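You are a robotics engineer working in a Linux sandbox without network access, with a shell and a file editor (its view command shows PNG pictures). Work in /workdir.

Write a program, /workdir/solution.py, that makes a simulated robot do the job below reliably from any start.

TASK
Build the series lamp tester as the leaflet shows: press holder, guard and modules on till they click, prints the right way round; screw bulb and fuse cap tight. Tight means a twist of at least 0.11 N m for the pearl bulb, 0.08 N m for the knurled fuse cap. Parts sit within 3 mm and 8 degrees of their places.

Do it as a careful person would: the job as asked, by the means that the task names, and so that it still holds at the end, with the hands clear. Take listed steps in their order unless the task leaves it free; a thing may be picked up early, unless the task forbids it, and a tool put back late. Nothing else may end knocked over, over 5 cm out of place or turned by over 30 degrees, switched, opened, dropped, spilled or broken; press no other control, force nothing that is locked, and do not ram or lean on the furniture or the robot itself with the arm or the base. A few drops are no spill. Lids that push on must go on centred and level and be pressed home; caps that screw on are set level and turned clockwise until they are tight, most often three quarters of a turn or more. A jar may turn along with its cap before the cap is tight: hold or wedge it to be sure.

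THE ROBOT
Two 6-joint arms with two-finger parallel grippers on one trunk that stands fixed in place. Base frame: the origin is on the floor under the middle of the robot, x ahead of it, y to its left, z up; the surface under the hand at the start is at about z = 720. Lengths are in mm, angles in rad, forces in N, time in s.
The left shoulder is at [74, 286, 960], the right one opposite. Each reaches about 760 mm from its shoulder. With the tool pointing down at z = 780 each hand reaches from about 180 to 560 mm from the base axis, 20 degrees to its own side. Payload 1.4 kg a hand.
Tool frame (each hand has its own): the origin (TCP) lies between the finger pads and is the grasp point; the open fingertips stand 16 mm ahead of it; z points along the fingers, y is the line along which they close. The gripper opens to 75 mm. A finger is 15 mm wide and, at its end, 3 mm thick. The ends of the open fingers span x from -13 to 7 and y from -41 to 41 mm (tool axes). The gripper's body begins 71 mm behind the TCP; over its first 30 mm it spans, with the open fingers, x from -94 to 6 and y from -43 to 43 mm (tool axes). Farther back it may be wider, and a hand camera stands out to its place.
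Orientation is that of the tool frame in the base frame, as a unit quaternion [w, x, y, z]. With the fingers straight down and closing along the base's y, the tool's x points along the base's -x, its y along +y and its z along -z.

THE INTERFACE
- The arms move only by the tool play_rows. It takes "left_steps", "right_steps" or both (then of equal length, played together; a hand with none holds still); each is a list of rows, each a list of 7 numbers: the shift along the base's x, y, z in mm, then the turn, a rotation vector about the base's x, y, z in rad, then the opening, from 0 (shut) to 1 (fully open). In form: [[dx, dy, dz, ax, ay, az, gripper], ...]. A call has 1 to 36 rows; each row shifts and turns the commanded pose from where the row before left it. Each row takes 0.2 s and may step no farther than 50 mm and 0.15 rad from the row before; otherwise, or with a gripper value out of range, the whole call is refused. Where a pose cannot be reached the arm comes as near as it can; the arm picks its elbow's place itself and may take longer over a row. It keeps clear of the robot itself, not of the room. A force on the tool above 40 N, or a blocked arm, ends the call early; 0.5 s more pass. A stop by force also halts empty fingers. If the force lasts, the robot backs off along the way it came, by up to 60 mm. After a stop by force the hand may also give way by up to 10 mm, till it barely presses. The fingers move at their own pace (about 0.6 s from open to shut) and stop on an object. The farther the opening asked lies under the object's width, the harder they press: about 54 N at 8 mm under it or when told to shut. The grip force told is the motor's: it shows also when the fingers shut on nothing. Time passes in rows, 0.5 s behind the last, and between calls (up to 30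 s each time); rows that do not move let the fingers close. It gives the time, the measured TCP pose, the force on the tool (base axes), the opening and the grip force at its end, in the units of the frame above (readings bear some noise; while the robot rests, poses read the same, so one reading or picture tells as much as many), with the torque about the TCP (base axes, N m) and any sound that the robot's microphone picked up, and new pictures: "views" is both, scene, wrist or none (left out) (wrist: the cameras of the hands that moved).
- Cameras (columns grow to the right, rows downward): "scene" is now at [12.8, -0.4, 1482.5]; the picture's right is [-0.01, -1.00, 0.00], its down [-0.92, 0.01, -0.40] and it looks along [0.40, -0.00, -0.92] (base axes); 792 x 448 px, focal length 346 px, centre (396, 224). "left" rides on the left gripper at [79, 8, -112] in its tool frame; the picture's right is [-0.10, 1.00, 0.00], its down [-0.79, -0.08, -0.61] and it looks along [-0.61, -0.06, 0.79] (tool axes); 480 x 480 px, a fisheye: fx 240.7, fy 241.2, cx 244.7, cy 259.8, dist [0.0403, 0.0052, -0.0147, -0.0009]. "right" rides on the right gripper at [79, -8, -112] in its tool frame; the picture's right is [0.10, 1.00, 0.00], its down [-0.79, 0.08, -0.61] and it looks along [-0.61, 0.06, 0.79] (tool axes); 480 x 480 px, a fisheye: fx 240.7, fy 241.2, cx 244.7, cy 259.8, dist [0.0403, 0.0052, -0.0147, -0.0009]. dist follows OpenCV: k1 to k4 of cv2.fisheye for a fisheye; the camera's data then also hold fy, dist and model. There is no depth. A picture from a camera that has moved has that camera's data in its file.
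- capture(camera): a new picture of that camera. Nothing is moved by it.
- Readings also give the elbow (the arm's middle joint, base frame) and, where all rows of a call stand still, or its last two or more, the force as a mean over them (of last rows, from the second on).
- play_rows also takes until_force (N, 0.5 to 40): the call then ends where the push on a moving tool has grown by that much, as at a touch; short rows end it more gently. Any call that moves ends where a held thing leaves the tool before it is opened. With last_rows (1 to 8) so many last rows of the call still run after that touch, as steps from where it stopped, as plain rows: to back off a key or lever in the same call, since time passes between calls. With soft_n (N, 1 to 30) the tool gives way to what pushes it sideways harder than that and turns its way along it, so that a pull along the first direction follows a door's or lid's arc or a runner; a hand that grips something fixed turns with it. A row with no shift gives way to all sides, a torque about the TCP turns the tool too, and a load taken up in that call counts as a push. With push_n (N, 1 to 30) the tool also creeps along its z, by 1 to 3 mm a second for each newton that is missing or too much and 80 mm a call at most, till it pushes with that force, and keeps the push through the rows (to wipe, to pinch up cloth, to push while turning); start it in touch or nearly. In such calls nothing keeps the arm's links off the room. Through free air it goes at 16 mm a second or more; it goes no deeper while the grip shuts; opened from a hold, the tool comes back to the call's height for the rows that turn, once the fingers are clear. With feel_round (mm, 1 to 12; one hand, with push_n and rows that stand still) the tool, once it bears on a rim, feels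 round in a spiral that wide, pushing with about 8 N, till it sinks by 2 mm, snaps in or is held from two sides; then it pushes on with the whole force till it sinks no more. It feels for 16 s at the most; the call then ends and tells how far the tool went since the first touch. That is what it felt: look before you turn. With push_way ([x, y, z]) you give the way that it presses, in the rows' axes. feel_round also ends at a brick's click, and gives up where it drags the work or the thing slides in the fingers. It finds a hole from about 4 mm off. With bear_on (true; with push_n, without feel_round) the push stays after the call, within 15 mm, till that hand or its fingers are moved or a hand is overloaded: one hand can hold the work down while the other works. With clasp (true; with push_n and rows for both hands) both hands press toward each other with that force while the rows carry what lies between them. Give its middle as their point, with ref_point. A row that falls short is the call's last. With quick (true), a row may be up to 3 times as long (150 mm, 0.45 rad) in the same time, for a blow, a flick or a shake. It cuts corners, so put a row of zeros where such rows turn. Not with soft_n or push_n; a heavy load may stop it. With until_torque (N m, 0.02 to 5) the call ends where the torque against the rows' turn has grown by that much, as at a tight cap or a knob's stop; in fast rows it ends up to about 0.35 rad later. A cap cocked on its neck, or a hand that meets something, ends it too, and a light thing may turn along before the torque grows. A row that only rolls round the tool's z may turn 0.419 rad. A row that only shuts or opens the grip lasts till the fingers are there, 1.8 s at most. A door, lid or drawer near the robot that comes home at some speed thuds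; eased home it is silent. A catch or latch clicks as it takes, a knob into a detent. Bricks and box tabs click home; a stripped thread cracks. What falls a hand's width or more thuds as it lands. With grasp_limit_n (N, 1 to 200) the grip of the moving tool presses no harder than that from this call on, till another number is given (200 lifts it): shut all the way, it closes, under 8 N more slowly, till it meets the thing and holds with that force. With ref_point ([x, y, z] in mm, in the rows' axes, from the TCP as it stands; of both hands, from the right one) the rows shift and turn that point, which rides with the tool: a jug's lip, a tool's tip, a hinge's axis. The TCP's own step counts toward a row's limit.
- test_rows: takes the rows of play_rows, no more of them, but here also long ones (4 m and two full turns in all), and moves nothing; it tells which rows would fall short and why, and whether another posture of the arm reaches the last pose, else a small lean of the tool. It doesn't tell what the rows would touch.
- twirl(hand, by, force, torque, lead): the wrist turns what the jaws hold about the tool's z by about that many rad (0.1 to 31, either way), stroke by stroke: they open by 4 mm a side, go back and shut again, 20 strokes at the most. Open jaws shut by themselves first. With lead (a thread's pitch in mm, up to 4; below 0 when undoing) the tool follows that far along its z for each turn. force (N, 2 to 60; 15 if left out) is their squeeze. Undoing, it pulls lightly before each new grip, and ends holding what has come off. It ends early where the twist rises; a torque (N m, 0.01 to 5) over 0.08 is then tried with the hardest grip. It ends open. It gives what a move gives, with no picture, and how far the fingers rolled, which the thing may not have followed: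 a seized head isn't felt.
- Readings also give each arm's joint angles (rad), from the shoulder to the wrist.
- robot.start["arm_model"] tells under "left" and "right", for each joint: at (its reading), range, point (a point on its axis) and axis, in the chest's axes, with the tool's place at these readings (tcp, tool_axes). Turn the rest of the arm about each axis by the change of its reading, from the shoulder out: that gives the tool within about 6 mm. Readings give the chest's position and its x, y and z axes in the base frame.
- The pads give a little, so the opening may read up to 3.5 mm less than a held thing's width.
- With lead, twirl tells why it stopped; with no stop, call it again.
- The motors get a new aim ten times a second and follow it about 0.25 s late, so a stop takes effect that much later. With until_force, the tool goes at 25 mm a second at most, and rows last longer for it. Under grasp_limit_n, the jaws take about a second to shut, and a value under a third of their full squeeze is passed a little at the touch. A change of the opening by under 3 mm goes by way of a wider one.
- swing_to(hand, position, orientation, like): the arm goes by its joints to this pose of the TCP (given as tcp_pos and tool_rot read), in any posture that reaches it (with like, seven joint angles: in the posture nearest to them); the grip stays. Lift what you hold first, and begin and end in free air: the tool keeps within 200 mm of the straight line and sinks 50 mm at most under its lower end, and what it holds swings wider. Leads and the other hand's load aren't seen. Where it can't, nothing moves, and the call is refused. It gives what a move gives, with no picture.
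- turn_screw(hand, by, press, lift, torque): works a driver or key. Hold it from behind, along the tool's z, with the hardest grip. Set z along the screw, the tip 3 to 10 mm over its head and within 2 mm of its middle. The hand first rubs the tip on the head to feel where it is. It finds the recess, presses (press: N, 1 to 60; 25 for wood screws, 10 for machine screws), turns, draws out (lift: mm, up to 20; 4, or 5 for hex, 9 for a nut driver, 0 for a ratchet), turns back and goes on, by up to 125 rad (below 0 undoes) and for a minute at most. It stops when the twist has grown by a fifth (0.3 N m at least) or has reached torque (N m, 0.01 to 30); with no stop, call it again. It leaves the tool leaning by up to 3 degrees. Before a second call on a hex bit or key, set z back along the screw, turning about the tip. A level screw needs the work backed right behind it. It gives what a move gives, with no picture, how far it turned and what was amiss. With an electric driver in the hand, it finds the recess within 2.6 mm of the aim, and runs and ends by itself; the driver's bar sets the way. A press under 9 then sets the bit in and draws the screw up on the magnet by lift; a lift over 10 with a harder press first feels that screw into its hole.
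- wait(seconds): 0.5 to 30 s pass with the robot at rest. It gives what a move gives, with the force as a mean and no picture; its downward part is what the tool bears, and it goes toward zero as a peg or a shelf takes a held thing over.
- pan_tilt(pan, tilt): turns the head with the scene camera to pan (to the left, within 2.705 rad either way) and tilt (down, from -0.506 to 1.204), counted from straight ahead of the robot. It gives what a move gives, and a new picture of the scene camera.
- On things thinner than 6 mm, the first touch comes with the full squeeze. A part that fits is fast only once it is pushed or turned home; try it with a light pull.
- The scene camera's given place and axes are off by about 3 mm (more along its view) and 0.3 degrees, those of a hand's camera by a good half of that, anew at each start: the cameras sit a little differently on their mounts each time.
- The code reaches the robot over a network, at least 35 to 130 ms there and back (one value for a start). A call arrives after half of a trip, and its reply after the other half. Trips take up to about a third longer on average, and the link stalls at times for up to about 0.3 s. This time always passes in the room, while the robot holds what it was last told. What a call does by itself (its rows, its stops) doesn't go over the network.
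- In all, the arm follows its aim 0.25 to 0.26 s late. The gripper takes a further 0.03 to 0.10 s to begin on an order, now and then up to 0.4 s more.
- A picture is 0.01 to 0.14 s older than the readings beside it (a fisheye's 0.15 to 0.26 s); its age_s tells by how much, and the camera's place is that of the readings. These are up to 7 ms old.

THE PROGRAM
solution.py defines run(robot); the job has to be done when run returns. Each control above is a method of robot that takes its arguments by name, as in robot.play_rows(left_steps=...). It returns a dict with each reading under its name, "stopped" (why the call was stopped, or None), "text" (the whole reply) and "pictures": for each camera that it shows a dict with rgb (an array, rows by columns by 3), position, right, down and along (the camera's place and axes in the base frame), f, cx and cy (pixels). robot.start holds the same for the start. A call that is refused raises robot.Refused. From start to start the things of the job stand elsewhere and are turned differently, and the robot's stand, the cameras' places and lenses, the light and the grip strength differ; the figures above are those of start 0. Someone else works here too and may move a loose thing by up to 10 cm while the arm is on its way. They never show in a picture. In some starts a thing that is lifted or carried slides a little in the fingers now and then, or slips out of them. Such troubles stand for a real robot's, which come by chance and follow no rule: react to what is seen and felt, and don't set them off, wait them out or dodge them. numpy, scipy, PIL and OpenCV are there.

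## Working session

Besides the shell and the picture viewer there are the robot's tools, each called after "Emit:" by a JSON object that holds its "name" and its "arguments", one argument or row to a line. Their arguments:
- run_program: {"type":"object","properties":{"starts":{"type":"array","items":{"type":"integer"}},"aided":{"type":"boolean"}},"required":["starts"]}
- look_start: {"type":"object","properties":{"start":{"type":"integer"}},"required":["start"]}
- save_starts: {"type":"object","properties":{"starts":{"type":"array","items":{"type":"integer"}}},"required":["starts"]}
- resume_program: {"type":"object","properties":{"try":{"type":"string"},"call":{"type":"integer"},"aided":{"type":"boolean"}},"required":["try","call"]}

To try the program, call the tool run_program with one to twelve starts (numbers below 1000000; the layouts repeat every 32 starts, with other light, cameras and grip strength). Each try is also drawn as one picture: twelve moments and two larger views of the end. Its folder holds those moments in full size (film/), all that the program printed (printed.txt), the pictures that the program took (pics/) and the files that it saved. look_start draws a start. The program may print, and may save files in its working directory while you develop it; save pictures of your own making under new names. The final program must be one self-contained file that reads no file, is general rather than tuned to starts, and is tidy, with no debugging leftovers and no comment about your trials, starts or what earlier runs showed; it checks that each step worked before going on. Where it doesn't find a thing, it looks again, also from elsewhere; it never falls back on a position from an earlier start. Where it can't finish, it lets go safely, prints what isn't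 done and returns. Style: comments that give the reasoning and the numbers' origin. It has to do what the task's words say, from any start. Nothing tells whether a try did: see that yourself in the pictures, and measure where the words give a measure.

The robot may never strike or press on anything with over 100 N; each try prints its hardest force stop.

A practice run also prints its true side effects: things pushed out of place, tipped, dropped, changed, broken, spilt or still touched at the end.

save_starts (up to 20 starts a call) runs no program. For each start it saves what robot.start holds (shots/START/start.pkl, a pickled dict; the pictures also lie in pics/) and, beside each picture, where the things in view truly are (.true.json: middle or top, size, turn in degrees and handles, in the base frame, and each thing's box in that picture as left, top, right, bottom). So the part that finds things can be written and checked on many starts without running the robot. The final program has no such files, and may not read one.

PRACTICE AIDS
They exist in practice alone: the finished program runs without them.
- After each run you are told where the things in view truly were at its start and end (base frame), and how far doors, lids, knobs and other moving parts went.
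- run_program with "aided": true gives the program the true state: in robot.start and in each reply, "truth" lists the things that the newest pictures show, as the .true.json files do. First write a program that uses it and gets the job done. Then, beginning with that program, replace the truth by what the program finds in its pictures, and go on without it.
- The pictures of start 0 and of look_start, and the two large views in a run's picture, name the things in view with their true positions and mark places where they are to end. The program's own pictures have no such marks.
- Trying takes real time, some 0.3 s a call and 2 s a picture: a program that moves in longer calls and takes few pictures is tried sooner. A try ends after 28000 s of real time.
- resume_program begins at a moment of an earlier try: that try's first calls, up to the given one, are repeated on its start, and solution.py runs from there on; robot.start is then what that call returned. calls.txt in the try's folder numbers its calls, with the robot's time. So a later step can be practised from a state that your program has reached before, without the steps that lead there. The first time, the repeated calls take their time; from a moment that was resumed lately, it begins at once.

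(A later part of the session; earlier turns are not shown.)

```bash
cd /workdir; cat src/p3_see.py src/p4_rig.py
```

```text
# ---------------------------------------------------------------------------------- pictures

# Where a colour meets its surroundings, this mix of red, green and blue falls from inside to
# outside.  The other colours may be lighter or darker than what is behind them.
TONES = {'dark': (-1 / 3, -1 / 3, -1 / 3), 'print': (1 / 3, 1 / 3, 1 / 3), 'red': (1, -.6, -.4),
         'pink': (1, -.8, -.2), 'green': (-.5, 1, -.2), 'brass': (0, -.3, -.7)}
# A finger's corners in the tool's frame, y counted from its pad.
FINGER = np.array([(7, 0, 16), (7, 3, 16), (-4, 0, 16), (-4, 3, 16), (8, 24, -52),
                   (12, 24, -72), (12, 0, -72), (-62, 0, -72), (-62, 20, -72)], float)
# Likewise the ends of its two edges that stand out best in the hand's own camera: the inner and the outer one.
FINGER_EDGES = np.array([[(-7, -.3, 12), (-32, .62, -17)], [(7, 2.65, 13), (7, 5.66, -4)]])


def mount(hand):
    """The hand camera's pose in the tool's frame, as the robot gives it."""
    side = SIDE[hand]
    axes = [[-.0975 * side, -.7871, -.609], [.9952, -.0771 * side, -.0597 * side], [0, -.612, .7908]]
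    return pose((79.2, 7.7 * side, -112.3), Rotation.from_matrix(axes).as_matrix())


def sample(image, pixels, how=cv2.INTER_LINEAR):
    flat = pixels.reshape(-1, 2).astype(np.float32)
    grid = np.pad(flat, ((0, 1024 - len(flat) % 1024), (0, 0))).reshape(-1, 1024, 2)    # remap wants rows
    found = cv2.remap(image, grid, None, how).reshape((-1,) + image.shape[2:])
    return found[:len(flat)].reshape(pixels.shape[:-1] + image.shape[2:])


def spread(image, size):
    return cv2.dilate(image.astype(np.float32), np.ones((size, size), np.uint8))


class View:
    """A picture of a hand's fisheye, with the joint readings at which it was taken."""

    def __init__(self, picture, hand, joints, opening, rig):
        self.lens, self.hand, self.joints = picture, hand, joints
        self.rgb = cv2.GaussianBlur(picture['rgb'].astype(np.float32), (0, 0), .6)
        self.camera = rig.camera(hand, joints)
        self.free = np.zeros(self.rgb.shape[:2], np.uint8)          # 1 where the room shows
        cv2.circle(self.free, (int(picture['cx']), int(picture['cy'])), 262, 1, -1)     # the lens's circle
        self.free[:3] = self.free[:, :3] = self.free[:, -3:] = 0
        self.free[326:, 68:422] = 0                                 # the gripper's body
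        for side in (-1, 1):
            finger = carry(self.camera @ inv(rig.mounts[hand]), (FINGER + Y * opening / 2) * [1, side, 1])
            self.free[self.silhouette(finger, 2)] = 0

    @cached_property
    def shades(self):
        """Logarithms of lightness, of red over green, and of blue over green."""
        red, green, blue = cv2.split(np.log(self.rgb + 6))
        return np.dstack([(red + green + blue) / 3, red - green, blue - green])

    def colours(self, table):
        """Masks of the kit's colours.  They are judged against the table's shade, which cancels the camera's cast."""
        light, red, blue = cv2.split(self.shades - table)
        pale, dark = (light > -.6) & (red < .3), (light < -.4) & (abs(red) < .35)
        masks = {'dark': dark, 'white': pale, 'metal': red < .3, 'print': pale, 'red': red > .55,
                 'green': (red < -.1) | (light > 0), 'brass': dark | (blue < -.2), 'beige': (blue < .03) | dark,
                 'pink': (red > .25) & (red < .6) & (blue > -.02), 'cream': (red - blue > .12) & pale}
        return {name: spread(mask, 3).astype(np.uint8) for name, mask in masks.items()}

    @cached_property
    def strokes(self):
        """For eight directions of the normal: how well an edge like that passes by each pixel."""
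        tones = (800 * np.log(self.rgb + 20)).astype(np.float32)
        slopes = [cv2.Sobel(tones, cv2.CV_32F, *order, scale=1 / 8) for order in ((1, 0), (0, 1))]
        strongest = np.hypot(*slopes).argmax(2)[..., None]
        dx, dy = (np.take_along_axis(slope, strongest, 2)[..., 0] for slope in slopes)
        # An edge rises by 3 % a pixel somewhere; grain stays under half of that.
        edge = (cv2.Canny(dx.astype(np.int16), dy.astype(np.int16), 14, 26, L2gradient=True) > 0) * self.free
        return np.array([cv2.GaussianBlur(spread(edge * np.cos(np.arctan2(dy, dx) - k * np.pi / 8) ** 4, 3), (0, 0), .7)
                         for k in range(8)])

    @cached_property
    def busy(self):
        """Where edges lie so close together that no bare surface shows between them."""
        return cv2.morphologyEx((self.strokes.max(0) > .5).astype(np.uint8), cv2.MORPH_CLOSE, np.ones((19, 19), np.uint8))

    def project(self, points):
        local, lens = carry(inv(self.camera), points), self.lens
        radius = np.hypot(local[..., 0], local[..., 1]) + 1e-9
        angle = np.arctan2(radius, local[..., 2])
        bent = angle * np.polyval(np.r_[lens['dist'][::-1], 1], np.minimum(angle ** 2, 2))
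        return local[..., :2] * (bent / radius)[..., None] * [lens['f'], lens['fy']] + [lens['cx'], lens['cy']]

    def slopes(self, points):
        """How the points' pixels move with them: an array of 2 x 3 matrices."""
        return np.stack([self.project(points + .1 * axis) - self.project(points) for axis in (X, Y, Z)], -1) / .1

    def sees(self, pixels):
        return sample(self.free, pixels, cv2.INTER_NEAREST) > 0

    def silhouette(self, points, margin=0):
        mask = np.zeros_like(self.free)
        cv2.fillConvexPoly(mask, cv2.convexHull(np.round(self.project(points)).astype(np.int32)), 1)
        return spread(mask, 2 * margin + 1) > 0

    def without(self, shape, margin=3):
        """The same picture with this shape masked out."""
        view = copy.copy(self)
        for solid in shape:
            if solid.high > solid.low:
                view.free = view.free * ~self.silhouette(solid.hull(), margin)
        return view

    def edges(self, shape, T, scenery=(), spacing=3.):
        """The shape's edge points in sight: places, pixels, outward normals there, and colours."""
        eye = carry(inv(T), self.camera[:3, 3])
        step = round(spacing * np.linalg.norm(eye) / self.lens['f'], 1)
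        runs = [(run, solid.colour) for solid in shape for run in solid.edges(eye, step)]
        edges = np.concatenate([run for run, _ in runs] + [np.zeros((0, 3, 3))])
        colours = np.array([colour for run, colour in runs for _ in run])
        points = carry(T, edges[:, 0])
        pixels = self.project(points)
        along, out = (self.project(carry(T, edges[:, 0] + .1 * edges[:, k])) - pixels for k in (1, 2))
        normals = unit(along[:, ::-1] * [-1, 1])
        normals *= np.sign(np.sum(normals * out, 1))[:, None]
        keep = ~hidden(shape, edges[:, 0], eye) & ~hidden(scenery, points, self.camera[:3, 3])
        return points[keep], pixels[keep], normals[keep], colours[keep]

    def nearest_edges(self, pixels, normals, tones, reach):
        """For each point: how far along its normal the picture's edge lies, and its strength."""
        steps = np.arange(-reach - 1.5, reach + 1.51, .5)
        line = pixels[:, None] + normals[:, None] * steps[:, None]
        along = normals[:, None, ::-1] * [-1, 1]
        profile = sum(sample(self.rgb, line + k * along) for k in (-1, 0, 1)) / 3
        fall = profile[:, :-4] - profile[:, 4:]
        fall = np.where(tones.any(1)[:, None], np.sum(fall * tones[:, None], 2), np.linalg.norm(fall, axis=2) / 1.7)
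        before, here, after, steps = fall[:, :-2], fall[:, 1:-1], fall[:, 2:], steps[3:-3]
        peak = (here >= before) & (here > after) & (here > 0) & self.sees(line[:, 3:-3])
        merit = np.where(peak, np.sqrt(abs(here)) * np.exp(-.5 * (steps / reach) ** 2), 0)
        best = np.arange(len(pixels)), merit.argmax(1)
        a, b, c = before[best], here[best], after[best]
        return steps[best[1]] + .25 * (a - c) / np.minimum(a - 2 * b + c, -1e-6), np.where(merit[best] > 0, b, 0)


@dataclass
class Fit:
    pose: np.ndarray
    score: float = 0.       # the share of the shape's edge points that lie on an edge of the picture
    count: int = 0
    cov: np.ndarray = None


def doubt(sigmas, axes=np.eye(3)):
    """The covariance of a pose whose shifts and turns along these axes have such deviations."""
    both = np.kron(np.eye(2), axes)
    return both @ np.diag(np.square(sigmas)) @ both.T


def fit_fuse(view, shape, guess, cov, scenery):
    """The fuse has mirror ends and next to no edges, but nothing near it is as yellow as its body.

    So the patch that the body should cover, less a blurred copy, is slid over the picture's yellowness.
    """
    body, eye = shape[0], view.camera[:3, 3]
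    ring, normals = outline(body.size, .6)
    points = carry(guess, ring + Z * np.arange(body.low + .2, body.high, .4)[:, None, None])
    facing = np.maximum(0, np.sum(unit(eye - points) * (normals @ guess[:3, :3].T), -1))
    facing *= ~hidden(scenery, points, eye) & view.sees(view.project(points))
    if facing.sum() < 10:
        return Fit(guess)
    middle = np.average(points, (0, 1), facing[..., None] + 0 * points)
    centre, slope = view.project(middle), view.slopes(middle)
    patch = np.histogram2d(*(view.project(points) - centre).reshape(-1, 2).T[::-1], np.arange(-24.5, 25), weights=facing.ravel())[0]
    patch = ndimage.gaussian_filter(np.minimum(patch / np.median(patch[patch > 0]), 1), 1.2).astype(np.float32)
    patch -= ndimage.gaussian_filter(patch, 3)
    yellow = -sample(view.shades[..., 2], centre + grid(range(-34, 35), range(-34, 35))[..., 1::-1])
    likeness = cv2.resize(cv2.matchTemplate(yellow, patch, cv2.TM_CCORR) / np.sum(patch ** 2), None, fx=10, fy=10, interpolation=cv2.INTER_CUBIC)
    shifts = (grid(range(210), range(210))[..., 1::-1] - 104.5) / 10
    J = np.c_[slope, np.cross(middle - guess[:3, 3], slope)]
    weight = np.linalg.inv(J @ cov @ J.T + .3 ** 2 * np.eye(2))
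    best = np.unravel_index(np.where(np.sum(shifts @ weight * shifts, -1) < 4 ** 2, likeness, -1).argmax(), likeness.shape)
    # In the fingers or in its pad the body is yellower than its surroundings by 0.35 to 0.7.
    return Fit(nudge(guess, cov @ J.T @ weight @ shifts[best]), min(1, likeness[best] / .45), 50)


def robust_step(J, offsets, strength, reach, cov, strayed):
    """The change of some unknowns that best takes edge points by their offsets, and its covariance.

    The unknowns have strayed so far from a guess with covariance cov.  A clear edge is good to 0.7 pixels.
    """
    step, prior = np.zeros_like(strayed), np.linalg.inv(cov)
    for scale in np.geomspace(reach, max(.6, reach / 5), 6):        # outliers count less and less
        weights = np.clip(strength / 10, 0, 1) * (strength > 2) / (1 + ((offsets - J @ step) / scale) ** 2) ** 2 / .7 ** 2
        left = np.linalg.inv(J.T @ (J * weights[:, None]) + prior)
        step = left @ (J.T @ (weights * offsets) - prior @ strayed)
    return step, left


def fit(view, shape, guess, cov, reaches=(6, 4, 3, 2, 2), start=None, scenery=(), spacing=3):
    """Moves the shape from guess, as far as cov makes likely, till its edges lie on the picture's.

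    A seventh unknown tells by how many pixels blur makes light things seem to grow.
    """
    if shape[0].colour == 'beige':
        return fit_fuse(view, shape, guess, cov, scenery)
    T, bloom = guess if start is None else start, 0.
    prior = block_diag(cov, .3 ** 2)
    for reach in reaches:
        found = view.edges(shape, T, scenery, spacing)
        points, pixels, normals, colours = (values[view.sees(found[1])] for values in found)
        if len(points) < 8:
            return Fit(T)
        tones = np.array([TONES.get(colour, (0, 0, 0)) for colour in colours])
        offsets, strength = view.nearest_edges(pixels, normals, tones, reach)
        slope = np.einsum('ni,nij->nj', normals, view.slopes(points))
        J = np.c_[slope, np.cross(points - T[:3, 3], slope), (colours == 'print') * 1. - (colours == 'dark')]
        offsets -= J[:, 6] * bloom
        step, left = robust_step(J, offsets, strength, reach, prior, np.r_[gap(T, guess), bloom])
        T, bloom = nudge(T, step), bloom + step[6]
    on_edge = (abs(offsets - J @ step) < 1) & (strength > 3)
    return Fit(T, on_edge.mean(), len(points), left[:6, :6])


def fit_mount(view, opening):
    """The camera's true pose on the tool, from where the open fingers' edges show.  It is some 1.5 mm off the given one."""
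    view, found = copy.copy(view), np.zeros(4)          # its shift, and the pixels by which blur thins the fingers
    view.free = np.ones_like(view.free)
    sides = np.array([[1, 1, 1], [1, -1, 1]])[:, None, None]
    points = (np.linspace(FINGER_EDGES[:, 0], FINGER_EDGES[:, 1], 12, axis=1) + Y * opening / 2) * sides
    outward = np.array([-Y, Y])[:, None] * sides
    for reach in (8, 4, 2):
        view.camera = mount(view.hand) @ pose(found[:3])
        pixels = view.project(points)
        normals = unit(np.gradient(pixels, axis=2)[..., ::-1] * [-1, 1])
        normals *= np.sign(np.sum(normals * (view.project(points + outward) - pixels), -1, keepdims=True))
        pixels, normals = pixels.reshape(-1, 2), normals.reshape(-1, 2)
        offsets, strength = view.nearest_edges(pixels, normals, np.tile(TONES['dark'], (len(pixels), 1)), reach)
        slope = np.einsum('ni,nij->nj', normals, view.slopes(points.reshape(-1, 3))) @ view.camera[:3, :3]
        J = -np.c_[slope, np.ones(len(slope))]
        found += robust_step(J, offsets + found[3], strength, reach, np.diag([2, 2, 2, .3]) ** 2, found)[0]
    return mount(view.hand) @ pose(found[:3])


def best_fit(view, shape, guess, cov, starts, scenery=(), spacing=3):
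    """A fit from the most promising of several starting poses."""
    rough = max((fit(view, shape, guess, cov, (9, 6, 3), start, scenery, spacing) for start in starts),
                key=lambda found: found.score * min(found.count, 20))
    return fit(view, shape, guess, cov, (3, 2, 2), rough.pose, scenery)


def grid(xs, ys, z=0.):
    return np.stack(np.meshgrid(xs, ys, [z], indexing='ij'), -1)[:, :, 0].astype(float)


# ------------------------------------------------------------------------------- calibration

LANDMARKS = ('case', 'left pad', 'right pad', 'leaflet')


class Rig:
    """A Kalman filter over all that is unknown but steady.  Every picture of a landmark ties it together."""

    # An arm's errors: its six joints' offsets, its shoulder's shift and tilt, and its gripper's shift.
    # Their means and deviations were measured on the arms.
    USUAL = [0, .016, 0, 0, 0, 0, 0, 0, -5.8, .002, -.018, -.5, .4, -4.7]
    SPREAD = [.012, .012, .015, .045, .04, .045, 20, 8, 4, .003, .006, .6, .6, 1.3]

    def __init__(self):
        self.mounts = {hand: mount(hand) for hand in SIDE}
        self.state = np.r_[self.USUAL, self.USUAL, np.zeros(4 * len(LANDMARKS))]    # landmarks: place and yaw
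        self.cov = np.eye(len(self.state))
        for hand in SIDE:
            # The errors cancel at the TCP to some 1.5 mm when the hand is straight ahead of its shoulder.
            joints, span = inverse(hand, tool((430, 300 * SIDE[hand], 920))), self.span(hand)
            J = self.slope(lambda rig: rig.tool(hand, joints)[:3, 3], span)[:, span]
            self.cov[np.ix_(span, span)] = np.linalg.inv(np.diag(np.power(self.SPREAD, -2.)) + J.T @ J / 1.5 ** 2)

    @staticmethod
    def span(name):
        if name in SIDE:
            return np.arange(14) + 14 * list(SIDE).index(name)
        return np.arange(4) + 28 + 4 * LANDMARKS.index(name)

    def slope(self, function, span):
        """How a function of the rig changes with this span of its state."""
        value, rig = function(self), copy.copy(self)
        slope = np.zeros((len(value), len(self.state)))
        for k in span:
            rig.state = self.state + 1e-4 * (np.arange(len(self.state)) == k)
            slope[:, k] = (function(rig) - value) / 1e-4
        return slope

    def errors(self, hand):
        """The joints' offsets, and the poses that stand before and behind the ideal arm."""
        offsets, shift, tilt, gripper_shift = np.split(self.state[self.span(hand)], [6, 9, 11])
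        return offsets, pose(shoulder(hand) + shift, rot([*tilt, 0])) @ pose(-shoulder(hand)), pose(gripper_shift)

    def tool(self, hand, joints):
        """Where the tool truly is at these readings."""
        offsets, before, behind = self.errors(hand)
        return before @ forward(hand, joints + offsets) @ behind

    def solve(self, hand, T):
        """The readings at which the tool truly is at a pose, or at each of an array of poses."""
        offsets, before, behind = self.errors(hand)
        return inverse(hand, inv(before) @ T @ inv(behind)) - offsets

    def camera(self, hand, joints):
        return self.tool(hand, joints) @ self.mounts[hand]

    def landmark(self, name):
        *place, yaw = self.state[self.span(name)]
        return pose(place, rot(Z * yaw))

    def put(self, name, T):
        """Forgets what was known of a landmark and takes T for a rough guess."""
        span = self.span(name)
        self.state[span] = *T[:3, 3], yaw_of(T)
        self.cov[span] = self.cov[:, span] = 0
        self.cov[span, span] = np.square([20, 20, .3, .1])

    def age(self, hand):
        """Allows for change since the last picture: the arm sags by its posture, and the loose case creeps."""
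        for span, sigmas in ((self.span(hand)[:6], .0006), (self.span('case'), [.3, .3, 0, .0015])):
            self.cov[span, span] += np.square(sigmas)

    def linearise(self, view, name, seen):
        """How far the landmark as seen from the camera lies from its place, and the slope of that."""
        def miss(rig):
            return gap(rig.camera(view.hand, view.joints) @ seen, rig.landmark(name))
        return miss(self), self.slope(miss, np.r_[self.span(view.hand), self.span(name)])

    def expect(self, view, name):
        """The covariance of where this view shows the landmark."""
        slope = self.linearise(view, name, inv(view.camera) @ self.landmark(name))[1]
        return slope @ self.cov @ slope.T + doubt([1.5, 1.5, 1.5, .005, .005, .006])

    def learn(self, view, name, found):
        # The gears have play; a pad's bevelled edges are less sure still.
        noise = found.cov + doubt([.7, .7, .7, .002, .002, .004]) * (1 if name == 'case' else 5)
        seen, before = inv(view.camera) @ found.pose, self.state
        for _ in range(3):
            error, slope = self.linearise(view, name, seen)
            gain = self.cov @ slope.T @ np.linalg.inv(slope @ self.cov @ slope.T + noise)
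            self.state = before - gain @ (error + slope @ (before - self.state))
        self.cov = self.cov - gain @ slope @ self.cov
        view.camera = self.camera(view.hand, view.joints)
```

```bash
cd /workdir; cat src/p5_bench.py
```

```text
# --------------------------------------------------------------------------------- the bench

class Bench:
    """What is known of the things on the table, and the ways of finding them in pictures."""

    def __init__(self):
        self.rig = Rig()
        self.table_shade = {}       # for each hand's camera
        self.found = []             # the landmarks that have been seen
        self.fitted = []            # the parts that are in the case
        self.entered = {}           # for one that is in its mouth but not yet fast: its height over the seat
        self.loose = {}             # the poses of those that stand or lie about
        self.let_down = []          # (part, place) where a close look did not find it

    def shape(self, landmark):
        if landmark != 'case':
            return LEAFLET if landmark == 'leaflet' else PAD
        shape = CASE + [FUSE_TUBE]
        for part in PARTS:
            if part in self.fitted:
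                shape += placed(part.shape, pose(part.seat))
            elif part.hole:
                shape.append(mark(part.hole, part.seat[:2] + (0,), 'dark'))
        return shape

    @lru_cache(16)
    def colours(self, view):
        return view.colours(self.table_shade[view.hand])

    def fixtures(self, but=None):
        return [solid for name in self.found if name != but for solid in placed(self.shape(name), self.rig.landmark(name))]

    def parts(self, but=None):
        poses = {**self.loose, **{part: up(self.seat(part), height) for part, height in self.entered.items()}}
        return [solid for part, T in poses.items() if part is not but for solid in placed(part.shape, T)]

    def seat(self, part):
        return self.rig.landmark('case') @ pose(part.seat)

    def at_mouth(self, part, T):
        return np.hypot(*gap(T, self.seat(part))[:2]) < 15

    def rise(self, part, T):
        """How far the part at pose T must go straight up to be well free."""
        return 10 + (part.mouth + part.over if self.at_mouth(part, T) else part.sunk)

    def floor(self, points):
        """The height of the table, pad or panel under each point."""
        height = np.full(points.shape[:-1], TABLE)
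        for name in set(self.found) - {'leaflet'}:
            T = self.rig.landmark(name)
            height[self.shape(name)[0].distance(carry(inv(T), points) * [1, 1, 0] - Z) < 0] = T[2, 3]
        return height

    def sight(self, view, name, least=.4):
        """Fits a landmark near where it is expected, if at least that share of it is in sight."""
        view.camera = self.rig.camera(view.hand, view.joints)
        shape, guess, cov = self.shape(name), self.rig.landmark(name), self.rig.expect(view, name)
        view = view.without(self.parts() + (self.fixtures(but=name) if name == 'leaflet' else []))
        scenery = self.fixtures(but=name) if 'pad' in name else ()
        if view.sees(view.edges(shape, guess, scenery)[1]).sum() < least * len(view.edges(shape, guess)[1]) + 20:
            return Fit(guess)
        shifts = [np.arange(-n, n + 1) * 16 for n in np.minimum(np.sqrt(np.diag(cov)[:2]) // 7, 2)]
        return best_fit(view, shape, guess, cov, [pose(shift) @ guess for shift in grid(*shifts).reshape(-1, 3)], scenery, 7)

    def track(self, view, name, least=.4):
        """Learns from the landmark if the view shows it where it is expected.  Returns its pose in that view, or None."""
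        found = self.sight(view, name, least)
        if found.score < .75:
            return None
        seen = inv(view.camera) @ found.pose
        self.rig.learn(view, name, found)
        return view.camera @ seen

    def rough_place(self, views, masks, name, places, yaws):
        """The pose at which the landmark's face best covers the masks, with a margin round it that doesn't."""
        def votes(points):
            pixels = [view.project(points) for view in views]
            # A miss weighs three hits, or poses that put more of it in sight would win.
            return sum(view.sees(p) * (4. * sample(mask, p, cv2.INTER_NEAREST) - 3) for view, mask, p in zip(views, masks, pixels))
        face = self.shape(name)[0]
        inside = carry(face.frame, grid(*(np.linspace(-.45, .45, 6) * size for size in face.size)).reshape(-1, 3))
        margin = carry(face.frame, outline(tuple(np.add(face.size, 36)), sum(face.size) / 14)[0])
        places = places[votes(places + inside.mean(0)) > 0]
        if not len(places):
            return None
        merits = np.array([votes(places[:, None] + carry(turn(Z * yaw), inside)).mean(1)
                           - votes(places[:, None] + carry(turn(Z * yaw), margin)).mean(1) for yaw in yaws])
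        yaw, place = np.unravel_index(merits.argmax(), merits.shape)
        return pose(places[place], rot(Z * yaws[yaw]))

    def find_landmarks(self, views):
        """Finds the case, the pads beside it and the leaflet behind it, and calibrates the arms on them."""
        for hand in set(SIDE) - set(self.table_shade):
            pixels = [(view, view.project(grid(range(250, 700, 10), range(-480, 481, 10), TABLE)))
                      for view in views if view.hand == hand]
            self.table_shade[hand] = np.median(np.vstack([sample(view.shades, p)[view.sees(p)] for view, p in pixels]), 0)
        self.found = []
        for name in LANDMARKS:
            x, y, _ = self.rig.landmark('case')[:3, 3]
            xs, ys, height, yaws = {
                'case': ((330, 720), (-350, 350), PANEL, range(-45, 46, 5)),
                'left pad': ((280, 720), (y + 150, 600), PAD_TOP['left pad'], range(-85, 91, 7)),
                'right pad': ((280, 720), (-600, y - 150), PAD_TOP['right pad'], range(-85, 91, 7)),
                'leaflet': ((x + 70, x + 350), (y - 300, y + 300), TABLE, range(-24, 25, 4))}[name]
            if name == 'leaflet':           # it has the wall's colour, but is full of drawings
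                masks = [view.busy for view in views]
                open_views = [view.without(self.fixtures()) for view in views]
            else:
                masks = [self.colours(view)[self.shape(name)[0].colour] for view in views]
                open_views = views
            places = grid(np.arange(*xs, 12), np.arange(*ys, 12), height).reshape(-1, 3)
            T = self.rough_place(open_views, masks, name, places, np.radians(yaws))
            if T is None:
                continue
            self.rig.put(name, T)
            if name == 'leaflet':           # it is only kept clear of, so its best picture will do
                found, view = max(((self.sight(view, name), view) for view in views), key=lambda pair: pair[0].score)
                if found.score > .6:
                    self.rig.learn(view, name, found)
                self.found.append(name)
                continue
            # The fullest views come first; the others get a second turn once those have narrowed things down.
            waiting = sorted(views, key=lambda view: -view.sees(view.edges(self.shape(name), T)[1]).sum())
            for least in (.6, .35):
                waiting = [view for view in waiting if self.track(view, name, least) is None]
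            if len(waiting) < len(views):
                self.found.append(name)
            for view in views:
                view.camera = self.rig.camera(view.hand, view.joints)

    def bare(self, view, tumbled):
        """The view with all masked out that known things account for, but for the tops that a part may be on."""
        view = view.without(self.parts(), 6)
        known = np.zeros_like(view.free, bool)
        for name in reversed(self.found):           # the leaflet stands behind the rest
            shape = placed(self.shape(name), self.rig.landmark(name))
            known |= view.silhouette(hull(shape[:2]), 7)
            if 'pad' in name or (name == 'case' and tumbled):
                inner = outline(tuple(np.subtract(shape[0].size, 14)), 10)[0]
                known &= ~view.silhouette(carry(shape[0].frame, inner))
                for solid in shape[len(CASE):]:     # the panel's holes and fittings
                    known |= view.silhouette(solid.hull(), 3)
        view.free = view.free * ~known
        return view

    def spots(self, views, colour, tumbled):
        """Places 30 mm apart at which most views show something unknown of this colour."""
        points = grid(np.arange(210, 750, 3), np.arange(-570, 570, 3))
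        points[..., 2] = self.floor(points)
        seen = filled = 0
        for view in views:
            pixels = view.project(points + 6 * Z)
            near = np.linalg.norm(points - view.camera[:3, 3], axis=-1) < 480
            clear = self.bare(view, tumbled).sees(pixels) & near
            seen += clear
            filled += clear * sample(spread(view.busy * self.colours(view)[colour], 5), pixels, cv2.INTER_NEAREST)
        active = filled > .7 * seen
        tiles, counts = np.unique(np.c_[np.argwhere(active) // 10, points[active][:, 2]], axis=0, return_counts=True)
        return [np.r_[points[int(i) * 10, int(j) * 10, :2] + 13.5, z] for i, j, z in tiles[counts > 2]]

    def match(self, views, part, T, scenery, slack):
        """Slides the part about pose T.  Returns the best share of its edges that has an edge of the
        picture on it and the right colour inside, and where that is.
        """
        shifts = grid(*[np.arange(-slack, slack + 1, 3)] * 2)
        middle, total, weight = carry(T, part.middle), 0, 0
        for view in views:
            _, pixels, normals, names = view.edges(part.shape, T, scenery)
            slide = view.project(middle + shifts) - view.project(middle)
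            slide, on, inside = (p.round().astype(int) @ [1, view.free.shape[1]]        # indices into a flat picture
                                 for p in (slide[..., None, :], pixels, pixels - 1.5 * normals))
            way = np.round(np.arctan2(normals[:, 1], normals[:, 0]) * 8 / np.pi).astype(int) % 8
            free = view.free.take(slide + on, mode='clip')
            hits = view.strokes.take(slide + on + way * view.free.size, mode='clip') * free
            for name in set(names):
                hits[..., names == name] *= self.colours(view)[name].take(slide + inside[names == name], mode='clip')
            total += hits.sum(-1) / (len(pixels) + 1)
            weight += free.sum(-1) / (len(pixels) + 1)
        merit = total / (weight + .25)          # what is barely in sight must not win by luck
        best = np.unravel_index(merit.argmax(), merit.shape)
        return merit[best], pose(shifts[best]) @ T

    def guesses(self, views, part, poses, slack):
        """Tries poses of the part that lie close together.  Returns for each: merit, pose, views and scenery."""
        place = carry(poses[0], part.middle) + 5 * Z
        scenery = [solid for solid in self.fixtures() + self.parts() if solid.distance(place) < 80]
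        views = [view for view in views if view.sees(view.project(place)) and not hidden(scenery, place, view.camera[:3, 3])]
        views = sorted(views, key=lambda view: np.linalg.norm(view.camera[:3, 3] - place))[:3]
        return [self.match(views, part, T, scenery, slack) + (views, scenery) for T in poses if views]

    def refine(self, views, part, T, scenery):
        """Fits the part in each view.  Returns the share of all edge points that fit, and the best pose."""
        options = []
        # A fallen part may lean on something, but that has to fit clearly better than lying flat.
        for rise, tilt, trust in ((2, .01, 1), (4, .15, .87))[:1 if T[2, 2] > .999 else 2]:
            cov = doubt([4, 4, rise, tilt, tilt, .15])
            fits = [fit(view, part.shape, T, cov, (5, 4, 3, 2), scenery=scenery, spacing=2) for view in views]
            good = [found.score * found.count for found in fits]
            options.append((trust * sum(good) / (sum(found.count for found in fits) + 10), fits[np.argmax(good)].pose))
        return max(options, key=lambda option: option[0])

    def trust(self, views, part, T):
        """Clutter fits any small shape, while a true part has a bare band round it.  A find that has misled counts less."""
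        points = carry(T, hull(part.shape))
        bands = [view.silhouette(points, 14) & ~view.silhouette(points, 5) & (view.free > 0) for view in views]
        clutter = sum(np.sum(view.strokes[:, band].max(0) > .5) for view, band in zip(views, bands)) / (np.sum(bands) + 1)
        misled = sum(other is part and np.linalg.norm(place - T[:3, 3]) < 15 for other, place in self.let_down)
        return (1 - clutter) ** 2 * .6 ** misled

    def search(self, views, part, tumbled=False, last=None, reach=np.inf):
        """Looks for the part, within reach of its last pose.  Returns how sure the best find is (0 to 1), and its pose."""
        def near(place):
            return last is None or np.hypot(*(place - carry(last, part.middle))[:2]) < reach
        self.loose.pop(part, None)
        stances, seat, fixtures = part.stances(15, tumbled), self.seat(part), placed(self.shape('case'), self.rig.landmark('case'))
        core = part.middle + np.multiply.outer([0, .3, .6], hull(part.shape) - part.middle)
        guesses = []
        for spot in filter(near, self.spots(views, part.shape[0].colour, tumbled)):
            in_pad = [pose(-Z * part.sunk)] if part.sunk and TABLE + 5 < spot[2] < PANEL - 5 else []
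            guesses += self.guesses(views, part, pose(spot) @ np.array(stances + in_pad), 21)
        guesses = [guess for guess in guesses if distance(fixtures, carry(guess[1], core)).min() > -1]
        if last is not None:
            guesses += self.guesses(views, part, [last], 6)
        if tumbled and near(seat[:3, 3]):           # it may be stuck in its mouth, level or cocked
            tilts = [rot(Z * k * np.pi / 4) @ X * .25 for k in range(8)] + [0 * X]
            guesses += self.guesses(views, part, [up(seat, share * part.mouth) @ turn(tilt) for share in (1, .5) for tilt in tilts], 6)
        distinct = []
        for merit, T, nearest, scenery in sorted(guesses, key=lambda guess: -guess[0]):
            if len(distinct) == 100:
                break
            if not any(alike(T, other[1], 8, .4) for other in distinct):
                distinct.append((merit * self.trust(nearest, part, T), T, nearest, scenery))
        finds = [(0, None)]
        for merit, T, nearest, scenery in sorted(distinct, key=lambda guess: -guess[0])[:8]:
            if merit > max(sure for sure, _ in finds):
                share, T = self.refine(nearest, part, T, scenery)
                finds.append((merit * share, T))
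        return max(finds, key=lambda find: find[0])

    def depth(self, view, part, seat):
        """How high the view shows the part over its seat; None if it is not in its mouth."""
        starts = [up(seat, height) for height in np.arange(0, part.mouth + 1, 4)]
        found = best_fit(view, part.shape, seat, doubt([.4, .4, 8, .004, .004, .01]), starts, self.fixtures())
        # An empty hole has edges enough for a fit, but not the part's colours inside them.
        merit = self.match([view], part, found.pose, self.fixtures(), 0)[0]
        #@ dbg('check', part, found.pose, f'{found.score:.2f}/{found.count} merit {merit:.2f} {g6(gap(found.pose, seat))}')
        height = gap(found.pose, seat)[2]
        return height if found.score * merit > .24 and height < part.mouth - 3 else None    # parts give over 0.3, holes under 0.2

    def contrast(self, view, part, T):
        """By how much the part's print at pose T is lighter where it should be than opposite there."""
        pixels = view.project(carry(T, np.array(part.light) * np.array([[[1, 1, 1]], [[-1, -1, 1]]])))
        light, dark = sample(view.shades, pixels)[..., 0]
        return np.mean((light - dark) * view.sees(pixels).all(0))

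    def turn_right(self, view, part, T):
        """The upright part's pose, turned half round if its print says so."""
        poses = [fit(view, part.shape, T @ turn(Z * yaw), doubt([2, 2, 2, .01, .01, .05]), (3, 2, 2)).pose for yaw in (0, np.pi)]
        return max(poses, key=lambda T: self.contrast(view, part, T))
```

```bash
cd /workdir; cat src/p6_arm.py src/p7_plan.py
```

```text
# ---------------------------------------------------------------------------------- the arms

OPEN = 75.
# Measured on the arms, joint by joint: the stiffness (N m a rad), how far a moving joint trails
# its aim, and a dying shake that is just wide enough to break each joint's friction.
STIFFNESS = np.array([80, 80, 80, 10, 10, 10.])
LAG = np.array([4, 13, 9.5, 8.5, 8, 7]) / 1000
SHAKE = np.outer([1.5, 1.5, -1.3, -1.3, 1.1, 1.1, -.9, -.9, .7, .7, 0], [4.9, 14, -7, 7, 7, 7]) / 1000


def room(joints):
    """How far the joints stay from their limits; negative where they are beyond them or NaN."""
    return np.nan_to_num(np.minimum(joints - JOINT_LOW, JOINT_HIGH - joints).min(-1), nan=-1)


class Arm:
    """One arm: its readings, and moves that make up for its soft and sticking joints."""

    def __init__(self, robot, hand, rig):
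        self.robot, self.hand, self.rig = robot, hand, rig
        self.reading = robot.start
        self.aim = self.joints              # where the joints would stand without friction
        self.adrift = np.ones(6, bool)      # the joints whose aim is only a guess
        self.opening = OPEN
        self.part = self.held = None        # the part in the fingers, and its pose in the tool's frame
        self.gripped = 0.                   # how wide that part read when it was taken
        self.clicked = False
        self.set_fingers(OPEN)
        rig.mounts[hand] = fit_mount(self.look(), OPEN)

    @property
    def joints(self):
        w, x, y, z = self.reading[self.hand + '_tool_rot']
        return inverse(self.hand, pose(self.reading[self.hand + '_tcp_pos'], Rotation.from_quat([x, y, z, w]).as_matrix()))

    @property
    def width(self):
        return self.reading[self.hand + '_grip_width']

    @property
    def pose(self):
        return self.pose_at(self.joints)

    @property
    def load(self):
        """The held part's shape, where it is now."""
        return placed(self.part.shape, self.pose @ self.held) if self.part else []

    def pose_at(self, joints):
        return self.rig.tool(self.hand, joints)

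    def solve(self, T):
        return self.rig.solve(self.hand, T)

    def raised(self, T, height):
        """T lifted straight up, and leant outward about its origin if it would be out of reach."""
        outward = unit((T[:3, 3] - shoulder(self.hand)) * [1, 1, 0])
        leant = np.array([nudge(T, np.r_[Z * height, np.cross(outward, Z) * tilt]) for tilt in np.arange(0, .7, .02)])
        return leant[np.minimum(room(self.solve(leant)), .15).argmax()]

    def play(self, path, still=1, views='none', **options):
        """Aims the joints along the path.  Returns whether the robot played it to its end."""
        steps = []
        for joints in path:
            step = gap(forward(self.hand, joints), forward(self.hand, self.aim))
            count = int(max(np.linalg.norm(step[:3]) / 45, np.linalg.norm(step[3:]) / .14)) + 1     # a row's limits
            steps += [step / count] * count
            self.aim = joints
        rows = [[*map(float, step), float(min(1, self.opening / OPEN))] for step in steps + [np.zeros(6)] * still]
        for first in range(0, len(rows), 36):
            options[self.hand + '_steps'] = rows[first:first + 36]
            try:
                self.reading = self.robot.play_rows(views=views, **options)
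            except self.robot.Refused as refusal:
                self.aim, self.adrift = self.joints, np.ones(6, bool)
                raise Trouble(f'a move was refused ({refusal})') from refusal
            self.clicked |= any(line.startswith('heard') and 'snap' in line for line in self.reading['text'].split('\n'))
            stopped = self.reading['stopped']
            if stopped:                     # the robot now aims at the pose it has
                self.aim, self.adrift = self.joints, np.ones(6, bool)
            if self.part and ('left the tool' in (stopped or '') or self.width < self.gripped - 3.5):
                name, self.part = self.part.name, None
                raise Trouble(f'the {name} slipped out of the fingers')
            if stopped:
                return False
        return True

    def line(self, start, T, pace=1.):
        """Joints, row by row, that take the tool straight from those at start to pose T."""
        end = self.solve(T)
        if room(end) < -.02:
            raise Trouble('a pose is out of reach')
        A = forward(self.hand, start)
        step = gap(forward(self.hand, end), A)
        count = int(max(np.linalg.norm(step[:3]) / 30, np.linalg.norm(step[3:]) / .1, abs(end - start).max() / .12) / pace) + 1
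        shares = np.arange(1, count + 1) / count
        blend = start + np.outer(shares, end - start)
        straight = inverse(self.hand, np.array([pose(A[:3, 3] + share * step[:3], forward(self.hand, joints)[:3, :3])
                                                for share, joints in zip(shares, blend)]))
        return straight if room(straight).min() > -.02 else blend

    def follow(self, path, free=True, **options):
        """Takes the joints along the path, each aimed ahead by its lag.  free: nothing is touched."""
        start = self.joints
        lead, aims = self.aim - start, []
        for joints, step in zip(path, np.diff(np.vstack([start, path]), axis=0)):
            lead = lead + np.minimum(abs(step) / .003, 1) * (LAG * np.sign(step) - lead)
            aims.append(joints + lead)
        done = self.play(aims, **options)
        if done and free:
            if not alike(self.pose, self.pose_at(path[-1]), 35, .15):
                return False
            # A joint that has moved trails by its lag; what it missed beyond that is sag.
            moved = (abs(self.joints - start) > .012) & (abs(lead) > .9 * LAG)
            self.aim = self.aim + moved * np.where(self.adrift, 1, .4) * (self.joints - path[-1])
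            self.adrift &= ~moved
        return done

    def move(self, *poses, pace=1., free=True):
        path = [self.joints]
        for T in poses:
            path += list(self.line(path[-1], T, pace))
        if not self.follow(path[1:], free) and free:
            raise Trouble(f'the {self.hand} arm did not get there ({self.reading["stopped"] or "it fell short"})')

    def shake(self, T):
        return self.play(self.solve(T) + SHAKE)

    def land(self, T, within):
        """Comes to rest close to T.  A sticking joint can't make small steps, but settles near its aim when shaken."""
        if not alike(T, self.pose, 8, .03):
            self.move(T, pace=.7)
        foot = self.held if self.part else pose()
        for _ in range(4):
            if alike(T @ foot, self.pose @ foot, (within, within, 1.8), .012):
                break
            if self.shake(T):
                self.aim = self.aim + np.where(self.adrift, 1, .5) * (self.joints - self.aim)
                self.adrift[:] = False

    def push(self, force):
        """Bears straight down with this force from where the tool is, by the joints' stiffness."""
        joints = self.joints
        aim = joints - jacobian(self.hand, joints + self.rig.errors(self.hand)[0])[2] / 1000 * force / STIFFNESS
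        return self.play(np.linspace(self.aim, aim, 5)[1:], still=2)

    def set_fingers(self, opening, **options):
        self.part, self.opening = None, opening
        self.play([], still=2, **options)

    def look(self):
        """A picture with the arm at rest; one taken on the move would be older than the readings."""
        for _ in range(4):
            before = self.joints
            self.play([], views='wrist')
            if abs(self.joints - before).max() < .004:
                break
        opening = max(self.width, 14)       # or the fingers' masks would cover the thin fuse
        return View(self.reading['pictures'][self.hand], self.hand, self.joints, opening, self.rig)


# ---------------------------------------------------------------------------------- planning

PAD_MIDDLE = np.array([1.5, 0, 10.5])       # 5.5 mm from a finger's end and from both its edges
SPARE = 14.                                 # by how much the fingers open wider than a part
REGRIP = 3.                                 # the cost of setting a part down and taking it anew


def gripper_points():
    """Points on the shut gripper, in the tool's frame; the fourth column is -1 or 1 on a finger.

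    The fingers, the camera and the wrist's motor were measured in the other hand's pictures.
    """
    points = [(x, side * y, z, side) for side in (-1, 1)
              for z, back in ((16, -4), (9, -10), (2, -16), (-9, -25), (-21, -35), (-40, -55), (-57, -90))
              for x in np.linspace(back, 7, int((7 - back) / (9 - z / 4)) + 2) for y in (0, 3 + (16 - z) * .31)]
    points += [(x, y, z, 0) for x in (-94, -60, -27, 8) for y in (-43, -14, 14, 43) for z in (-71, -101)]
    points += [(x, y, z, 0) for x in (50, 77, 99) for y in (-19, 19) for z in (-111, -133)]
    points += [(x - 44, y, z, 0) for x, y, _ in outline((192,), 40)[0] for z in (-145, -210)]
    return np.array(points)


GRIPPER = gripper_points()
# Away from the fingertips the gripper's shape and place are less sure, so it keeps up to 8 mm more off.
MARGIN = np.clip((9 - GRIPPER[:, 2]) / 8, 0, 8)


def gripper(T, opening):
    """The gripper's points for an array of tool poses and openings."""
    points = GRIPPER[:, :3] + np.multiply.outer(np.asarray(opening) / 2, np.outer(GRIPPER[:, 3], Y))
    return points @ T[..., :3, :3].swapaxes(-1, -2) + T[..., None, :3, 3]


def clearance(obstacles, points, margin=0):
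    """For each set of points: how far it stays from the obstacles and the table."""
    middle = points.mean((0, 1))
    radius = np.linalg.norm(points - middle, axis=-1).max()
    near = [solid for solid in obstacles if solid.distance(middle) < radius + 25]
    return (np.minimum(distance(near, points), points[..., 2] - TABLE) - margin).min(-1)


@lru_cache(None)
def grips(part):
    """The ways to hold a part: tool poses in its frame, its widths there, and their costs.

    The fingers always close across the part's axis, on two flats or on a diameter.
    """
    found = []
    for rank, (low, high, widths) in enumerate(part.holds):
        for quarter, pitch, back in itertools.product(range(max(1, 4 // len(part.symmetry))), np.arange(-30, 30) * np.pi / 30, (0, 5)):
            corner = 5.5 * (abs(np.cos(pitch)) + abs(np.sin(pitch)))
            height = low + corner if abs(pitch) < np.pi / 2 else high - corner
            # Holding it 5 mm short keeps the fingertips off the table when a thin part lies there.
            grip = turn(Z * quarter * np.pi / 2) @ tool((-back * np.sign(pitch), 0, height), 0, pitch) @ pose(-PAD_MIDDLE)
            width = widths[-1 + quarter % 2]
            if distance(part.shape, gripper(grip, width + 1.5)).min() > 0:
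                found.append((grip, width, rank + back / 5))
    return [np.array(column) for column in zip(*found)]


class Planner:
    """Chooses hands, grips, places for a change of grip, and ways through the air."""

    def __init__(self, bench, arms):
        self.bench, self.arms = bench, arms
        self.failed = []        # the tool's poses at which a grip on the present part has failed

    def obstacles(self, but):
        return self.bench.fixtures() + self.bench.parts(but)

    def costs(self, arm, part, T, tools, widths, seated=False, least=0):
        """What it costs to hold the part at pose T, for each of its symmetric turns and each tool pose in its frame."""
        tools = T @ part.symmetry[:, None] @ tools
        joints = arm.solve(tools)
        slack = np.minimum(room(joints), room(arm.solve(up(tools, self.bench.rise(part, T)))))
        tilt, slope = np.arccos(np.clip(-tools[..., 2, 2], -1, 1)), tools[..., 2, 1]
        # An upright tool sees and feels best, and a stretched elbow wavers; both count most at the seat.
        cost = (2.5 if seated else 1) * (tilt ** 2 + .8 * np.fmax(0, -.4 - joints[..., 2]) ** 2)
        cost += 5 * slope ** 2 + (np.maximum(0, .3 - slack) / .2) ** 2
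        possible = (slack > .03 + least / 100) & (tilt < 1.15) & (abs(slope) < .4)
        cost[~possible] = np.inf
        if possible.any():
            opening = np.minimum(np.broadcast_to(widths, cost.shape)[possible] + SPARE, OPEN)
            clear = clearance(self.obstacles(part), gripper(tools[possible], opening), MARGIN)
            cost[possible] += np.where(clear > least, (np.maximum(0, 1.5 - clear) / 2) ** 2, np.inf)
        return cost

    def grip_costs(self, part, T, seated=False):
        """The costs for each arm, symmetric turn and grip."""
        tools, widths, own = grips(part)
        return np.array([self.costs(arm, part, T, tools, widths, seated) + own / 2 for arm in self.arms])

    def stops(self, part, tumbled):
        """Poses on free places of the table, in easy reach, at which the part could be set down."""
        places = grid(range(320, 521, 20), range(-440, 441, 20), TABLE).reshape(-1, 3)
        places = places[distance(self.obstacles(part), places + 8 * Z) > 60]
        spots = {tuple(min(places, key=lambda place: np.hypot(place[0] - 340, place[1] - y))) for y in (-300, -120, 0, 120, 300)}
        return [pose(spot) @ T for spot in sorted(spots) for T in part.stances(30, tumbled)]

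    def prospects(self, part, tumbled):
        """The stops, the cost of getting the part home from each, and the same for each arm and grip
        by way of a stop and straight.  A print can be read only on an upright part, so one that has
        a print goes straight home only from there.
        """
        stops = self.stops(part, tumbled)
        at_stops = np.array([self.grip_costs(part, T).min(1) for T in stops])
        straight = self.grip_costs(part, self.bench.seat(part), seated=True).min(1)
        ready = np.array([upright(T) or not part.light for T in stops])[:, None, None]
        by_stop = np.full_like(straight, np.inf)
        for _ in range(4):
            from_stops = REGRIP + (at_stops + np.minimum(by_stop, np.where(ready, straight, np.inf))).min((1, 2))
            by_stop = (at_stops + from_stops[:, None, None]).min(0)
        return stops, from_stops, by_stop, straight

    def pick(self, part):
        """The arm, the tool's pose in the part's frame, and the part's width, for picking it up."""
        T = self.bench.loose[part]
        _, _, onward, straight = self.prospects(part, not upright(T))
        if upright(T) or not part.light:
            onward = np.minimum(onward, straight)
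        total = self.grip_costs(part, T) + onward[:, None]
        tools = T @ part.symmetry[:, None] @ grips(part)[0]
        for arm, costs in zip(self.arms, total):
            # Among equals it keeps to the posture that it has; the camera should see the part; what failed is avoided.
            costs += .1 * np.nan_to_num(abs(arm.solve(tools) - arm.joints).max(-1))
            costs += hidden(self.obstacles(part), carry(T, part.middle), (tools @ mount(arm.hand))[..., :3, 3])
            costs += sum(abs(tools - failed)[..., :3, :3].max((-1, -2)) < .3 for failed in self.failed)
        if np.isinf(total.min()):
            raise Trouble(f'no grip gets the {part.name} home from where it is')
        arm, spin, grip = np.unravel_index(total.argmin(), total.shape)
        return self.arms[arm], part.symmetry[spin] @ grips(part)[0][grip], grips(part)[1][grip]

    def destination(self, arm, taken_at, home=True):
        """Where the held part goes next: its pose, and whether that is its seat.  Failing all else it goes back."""
        part, grip, tumbled = arm.part, inv(arm.held)[None], not upright(taken_at)
        stops, onward, _, _ = self.prospects(part, tumbled)
        options = [(T, False, cost) for T, cost in zip(stops, onward) if np.isfinite(cost)]
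        options += [(self.bench.seat(part), True, 0)] * (home and not (tumbled and part.light))
        # The true grip is a little off the planned one; fingertips that touch down early do no harm.
        total = np.array([self.costs(arm, part, T, grip, arm.gripped, seated, -3)[:, 0] + cost for T, seated, cost in options])
        if not np.isfinite(total).any():
            return taken_at, False
        option, spin = np.unravel_index(total.argmin(), total.shape)
        return options[option][0] @ part.symmetry[spin], options[option][1]

    def stroke(self, part, longest):
        """The arm, grip, width and falling angles of the best stroke on a seated part, of so many 15 degree steps at most."""
        costs = self.grip_costs(part, self.bench.seat(part), seated=True)
        options = []
        for steps in range(min(2, longest), longest + 1):
            worst = np.max([np.roll(costs, k, 1) for k in range(steps + 1)], 0) + 10 / (steps + 1)  # short ones need more regrips
            options.append((worst.min(), steps, np.unravel_index(worst.argmin(), worst.shape)))
        cost, steps, (arm, spin, grip) = min(options)
        if np.isinf(cost):
            raise Trouble(f'no hand can work on the {part.name} in its seat')
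        angles = (spin - np.arange(3 * steps + 1) / 3) * 2 * np.pi / len(part.symmetry)
        return self.arms[arm], grips(part)[0][grip], grips(part)[1][grip], angles

    def route(self, arm, goal):
        """Poses that lead up, across and down to the goal, as low as leaves 20 mm of room on the way across."""
        start, step = arm.pose, gap(goal, arm.pose)
        if np.hypot(*step[:2]) < 20 and np.linalg.norm(step[3:]) < .15:
            return [goal]
        obstacles = self.obstacles(arm.part)
        load = carry(arm.held, hull(arm.part.shape)) if arm.part else np.zeros((0, 3))
        options = []
        for height in np.arange(min(start[2, 3], goal[2, 3]), 1030, 15):
            ends = [arm.raised(T, height - T[2, 3]) if height > T[2, 3] else T for T in (start, goal)]
            if room(arm.solve(np.array(ends))).min() < -.02:
                continue
            way = np.array([ends[0]] + [arm.pose_at(joints) for joints in arm.line(arm.solve(ends[0]), ends[1], .6)])
            points = np.concatenate([gripper(way, max(arm.width, arm.opening)), [carry(T, load) for T in way]], 1)
            clear = clearance(obstacles, points).min()
            options.append((min(clear, 20) - height / 100, ends))
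            if clear >= 20:
                break
        if not options:
            raise Trouble('a pose is out of reach')
        return max(options, key=lambda option: option[0])[1] + [goal]
```

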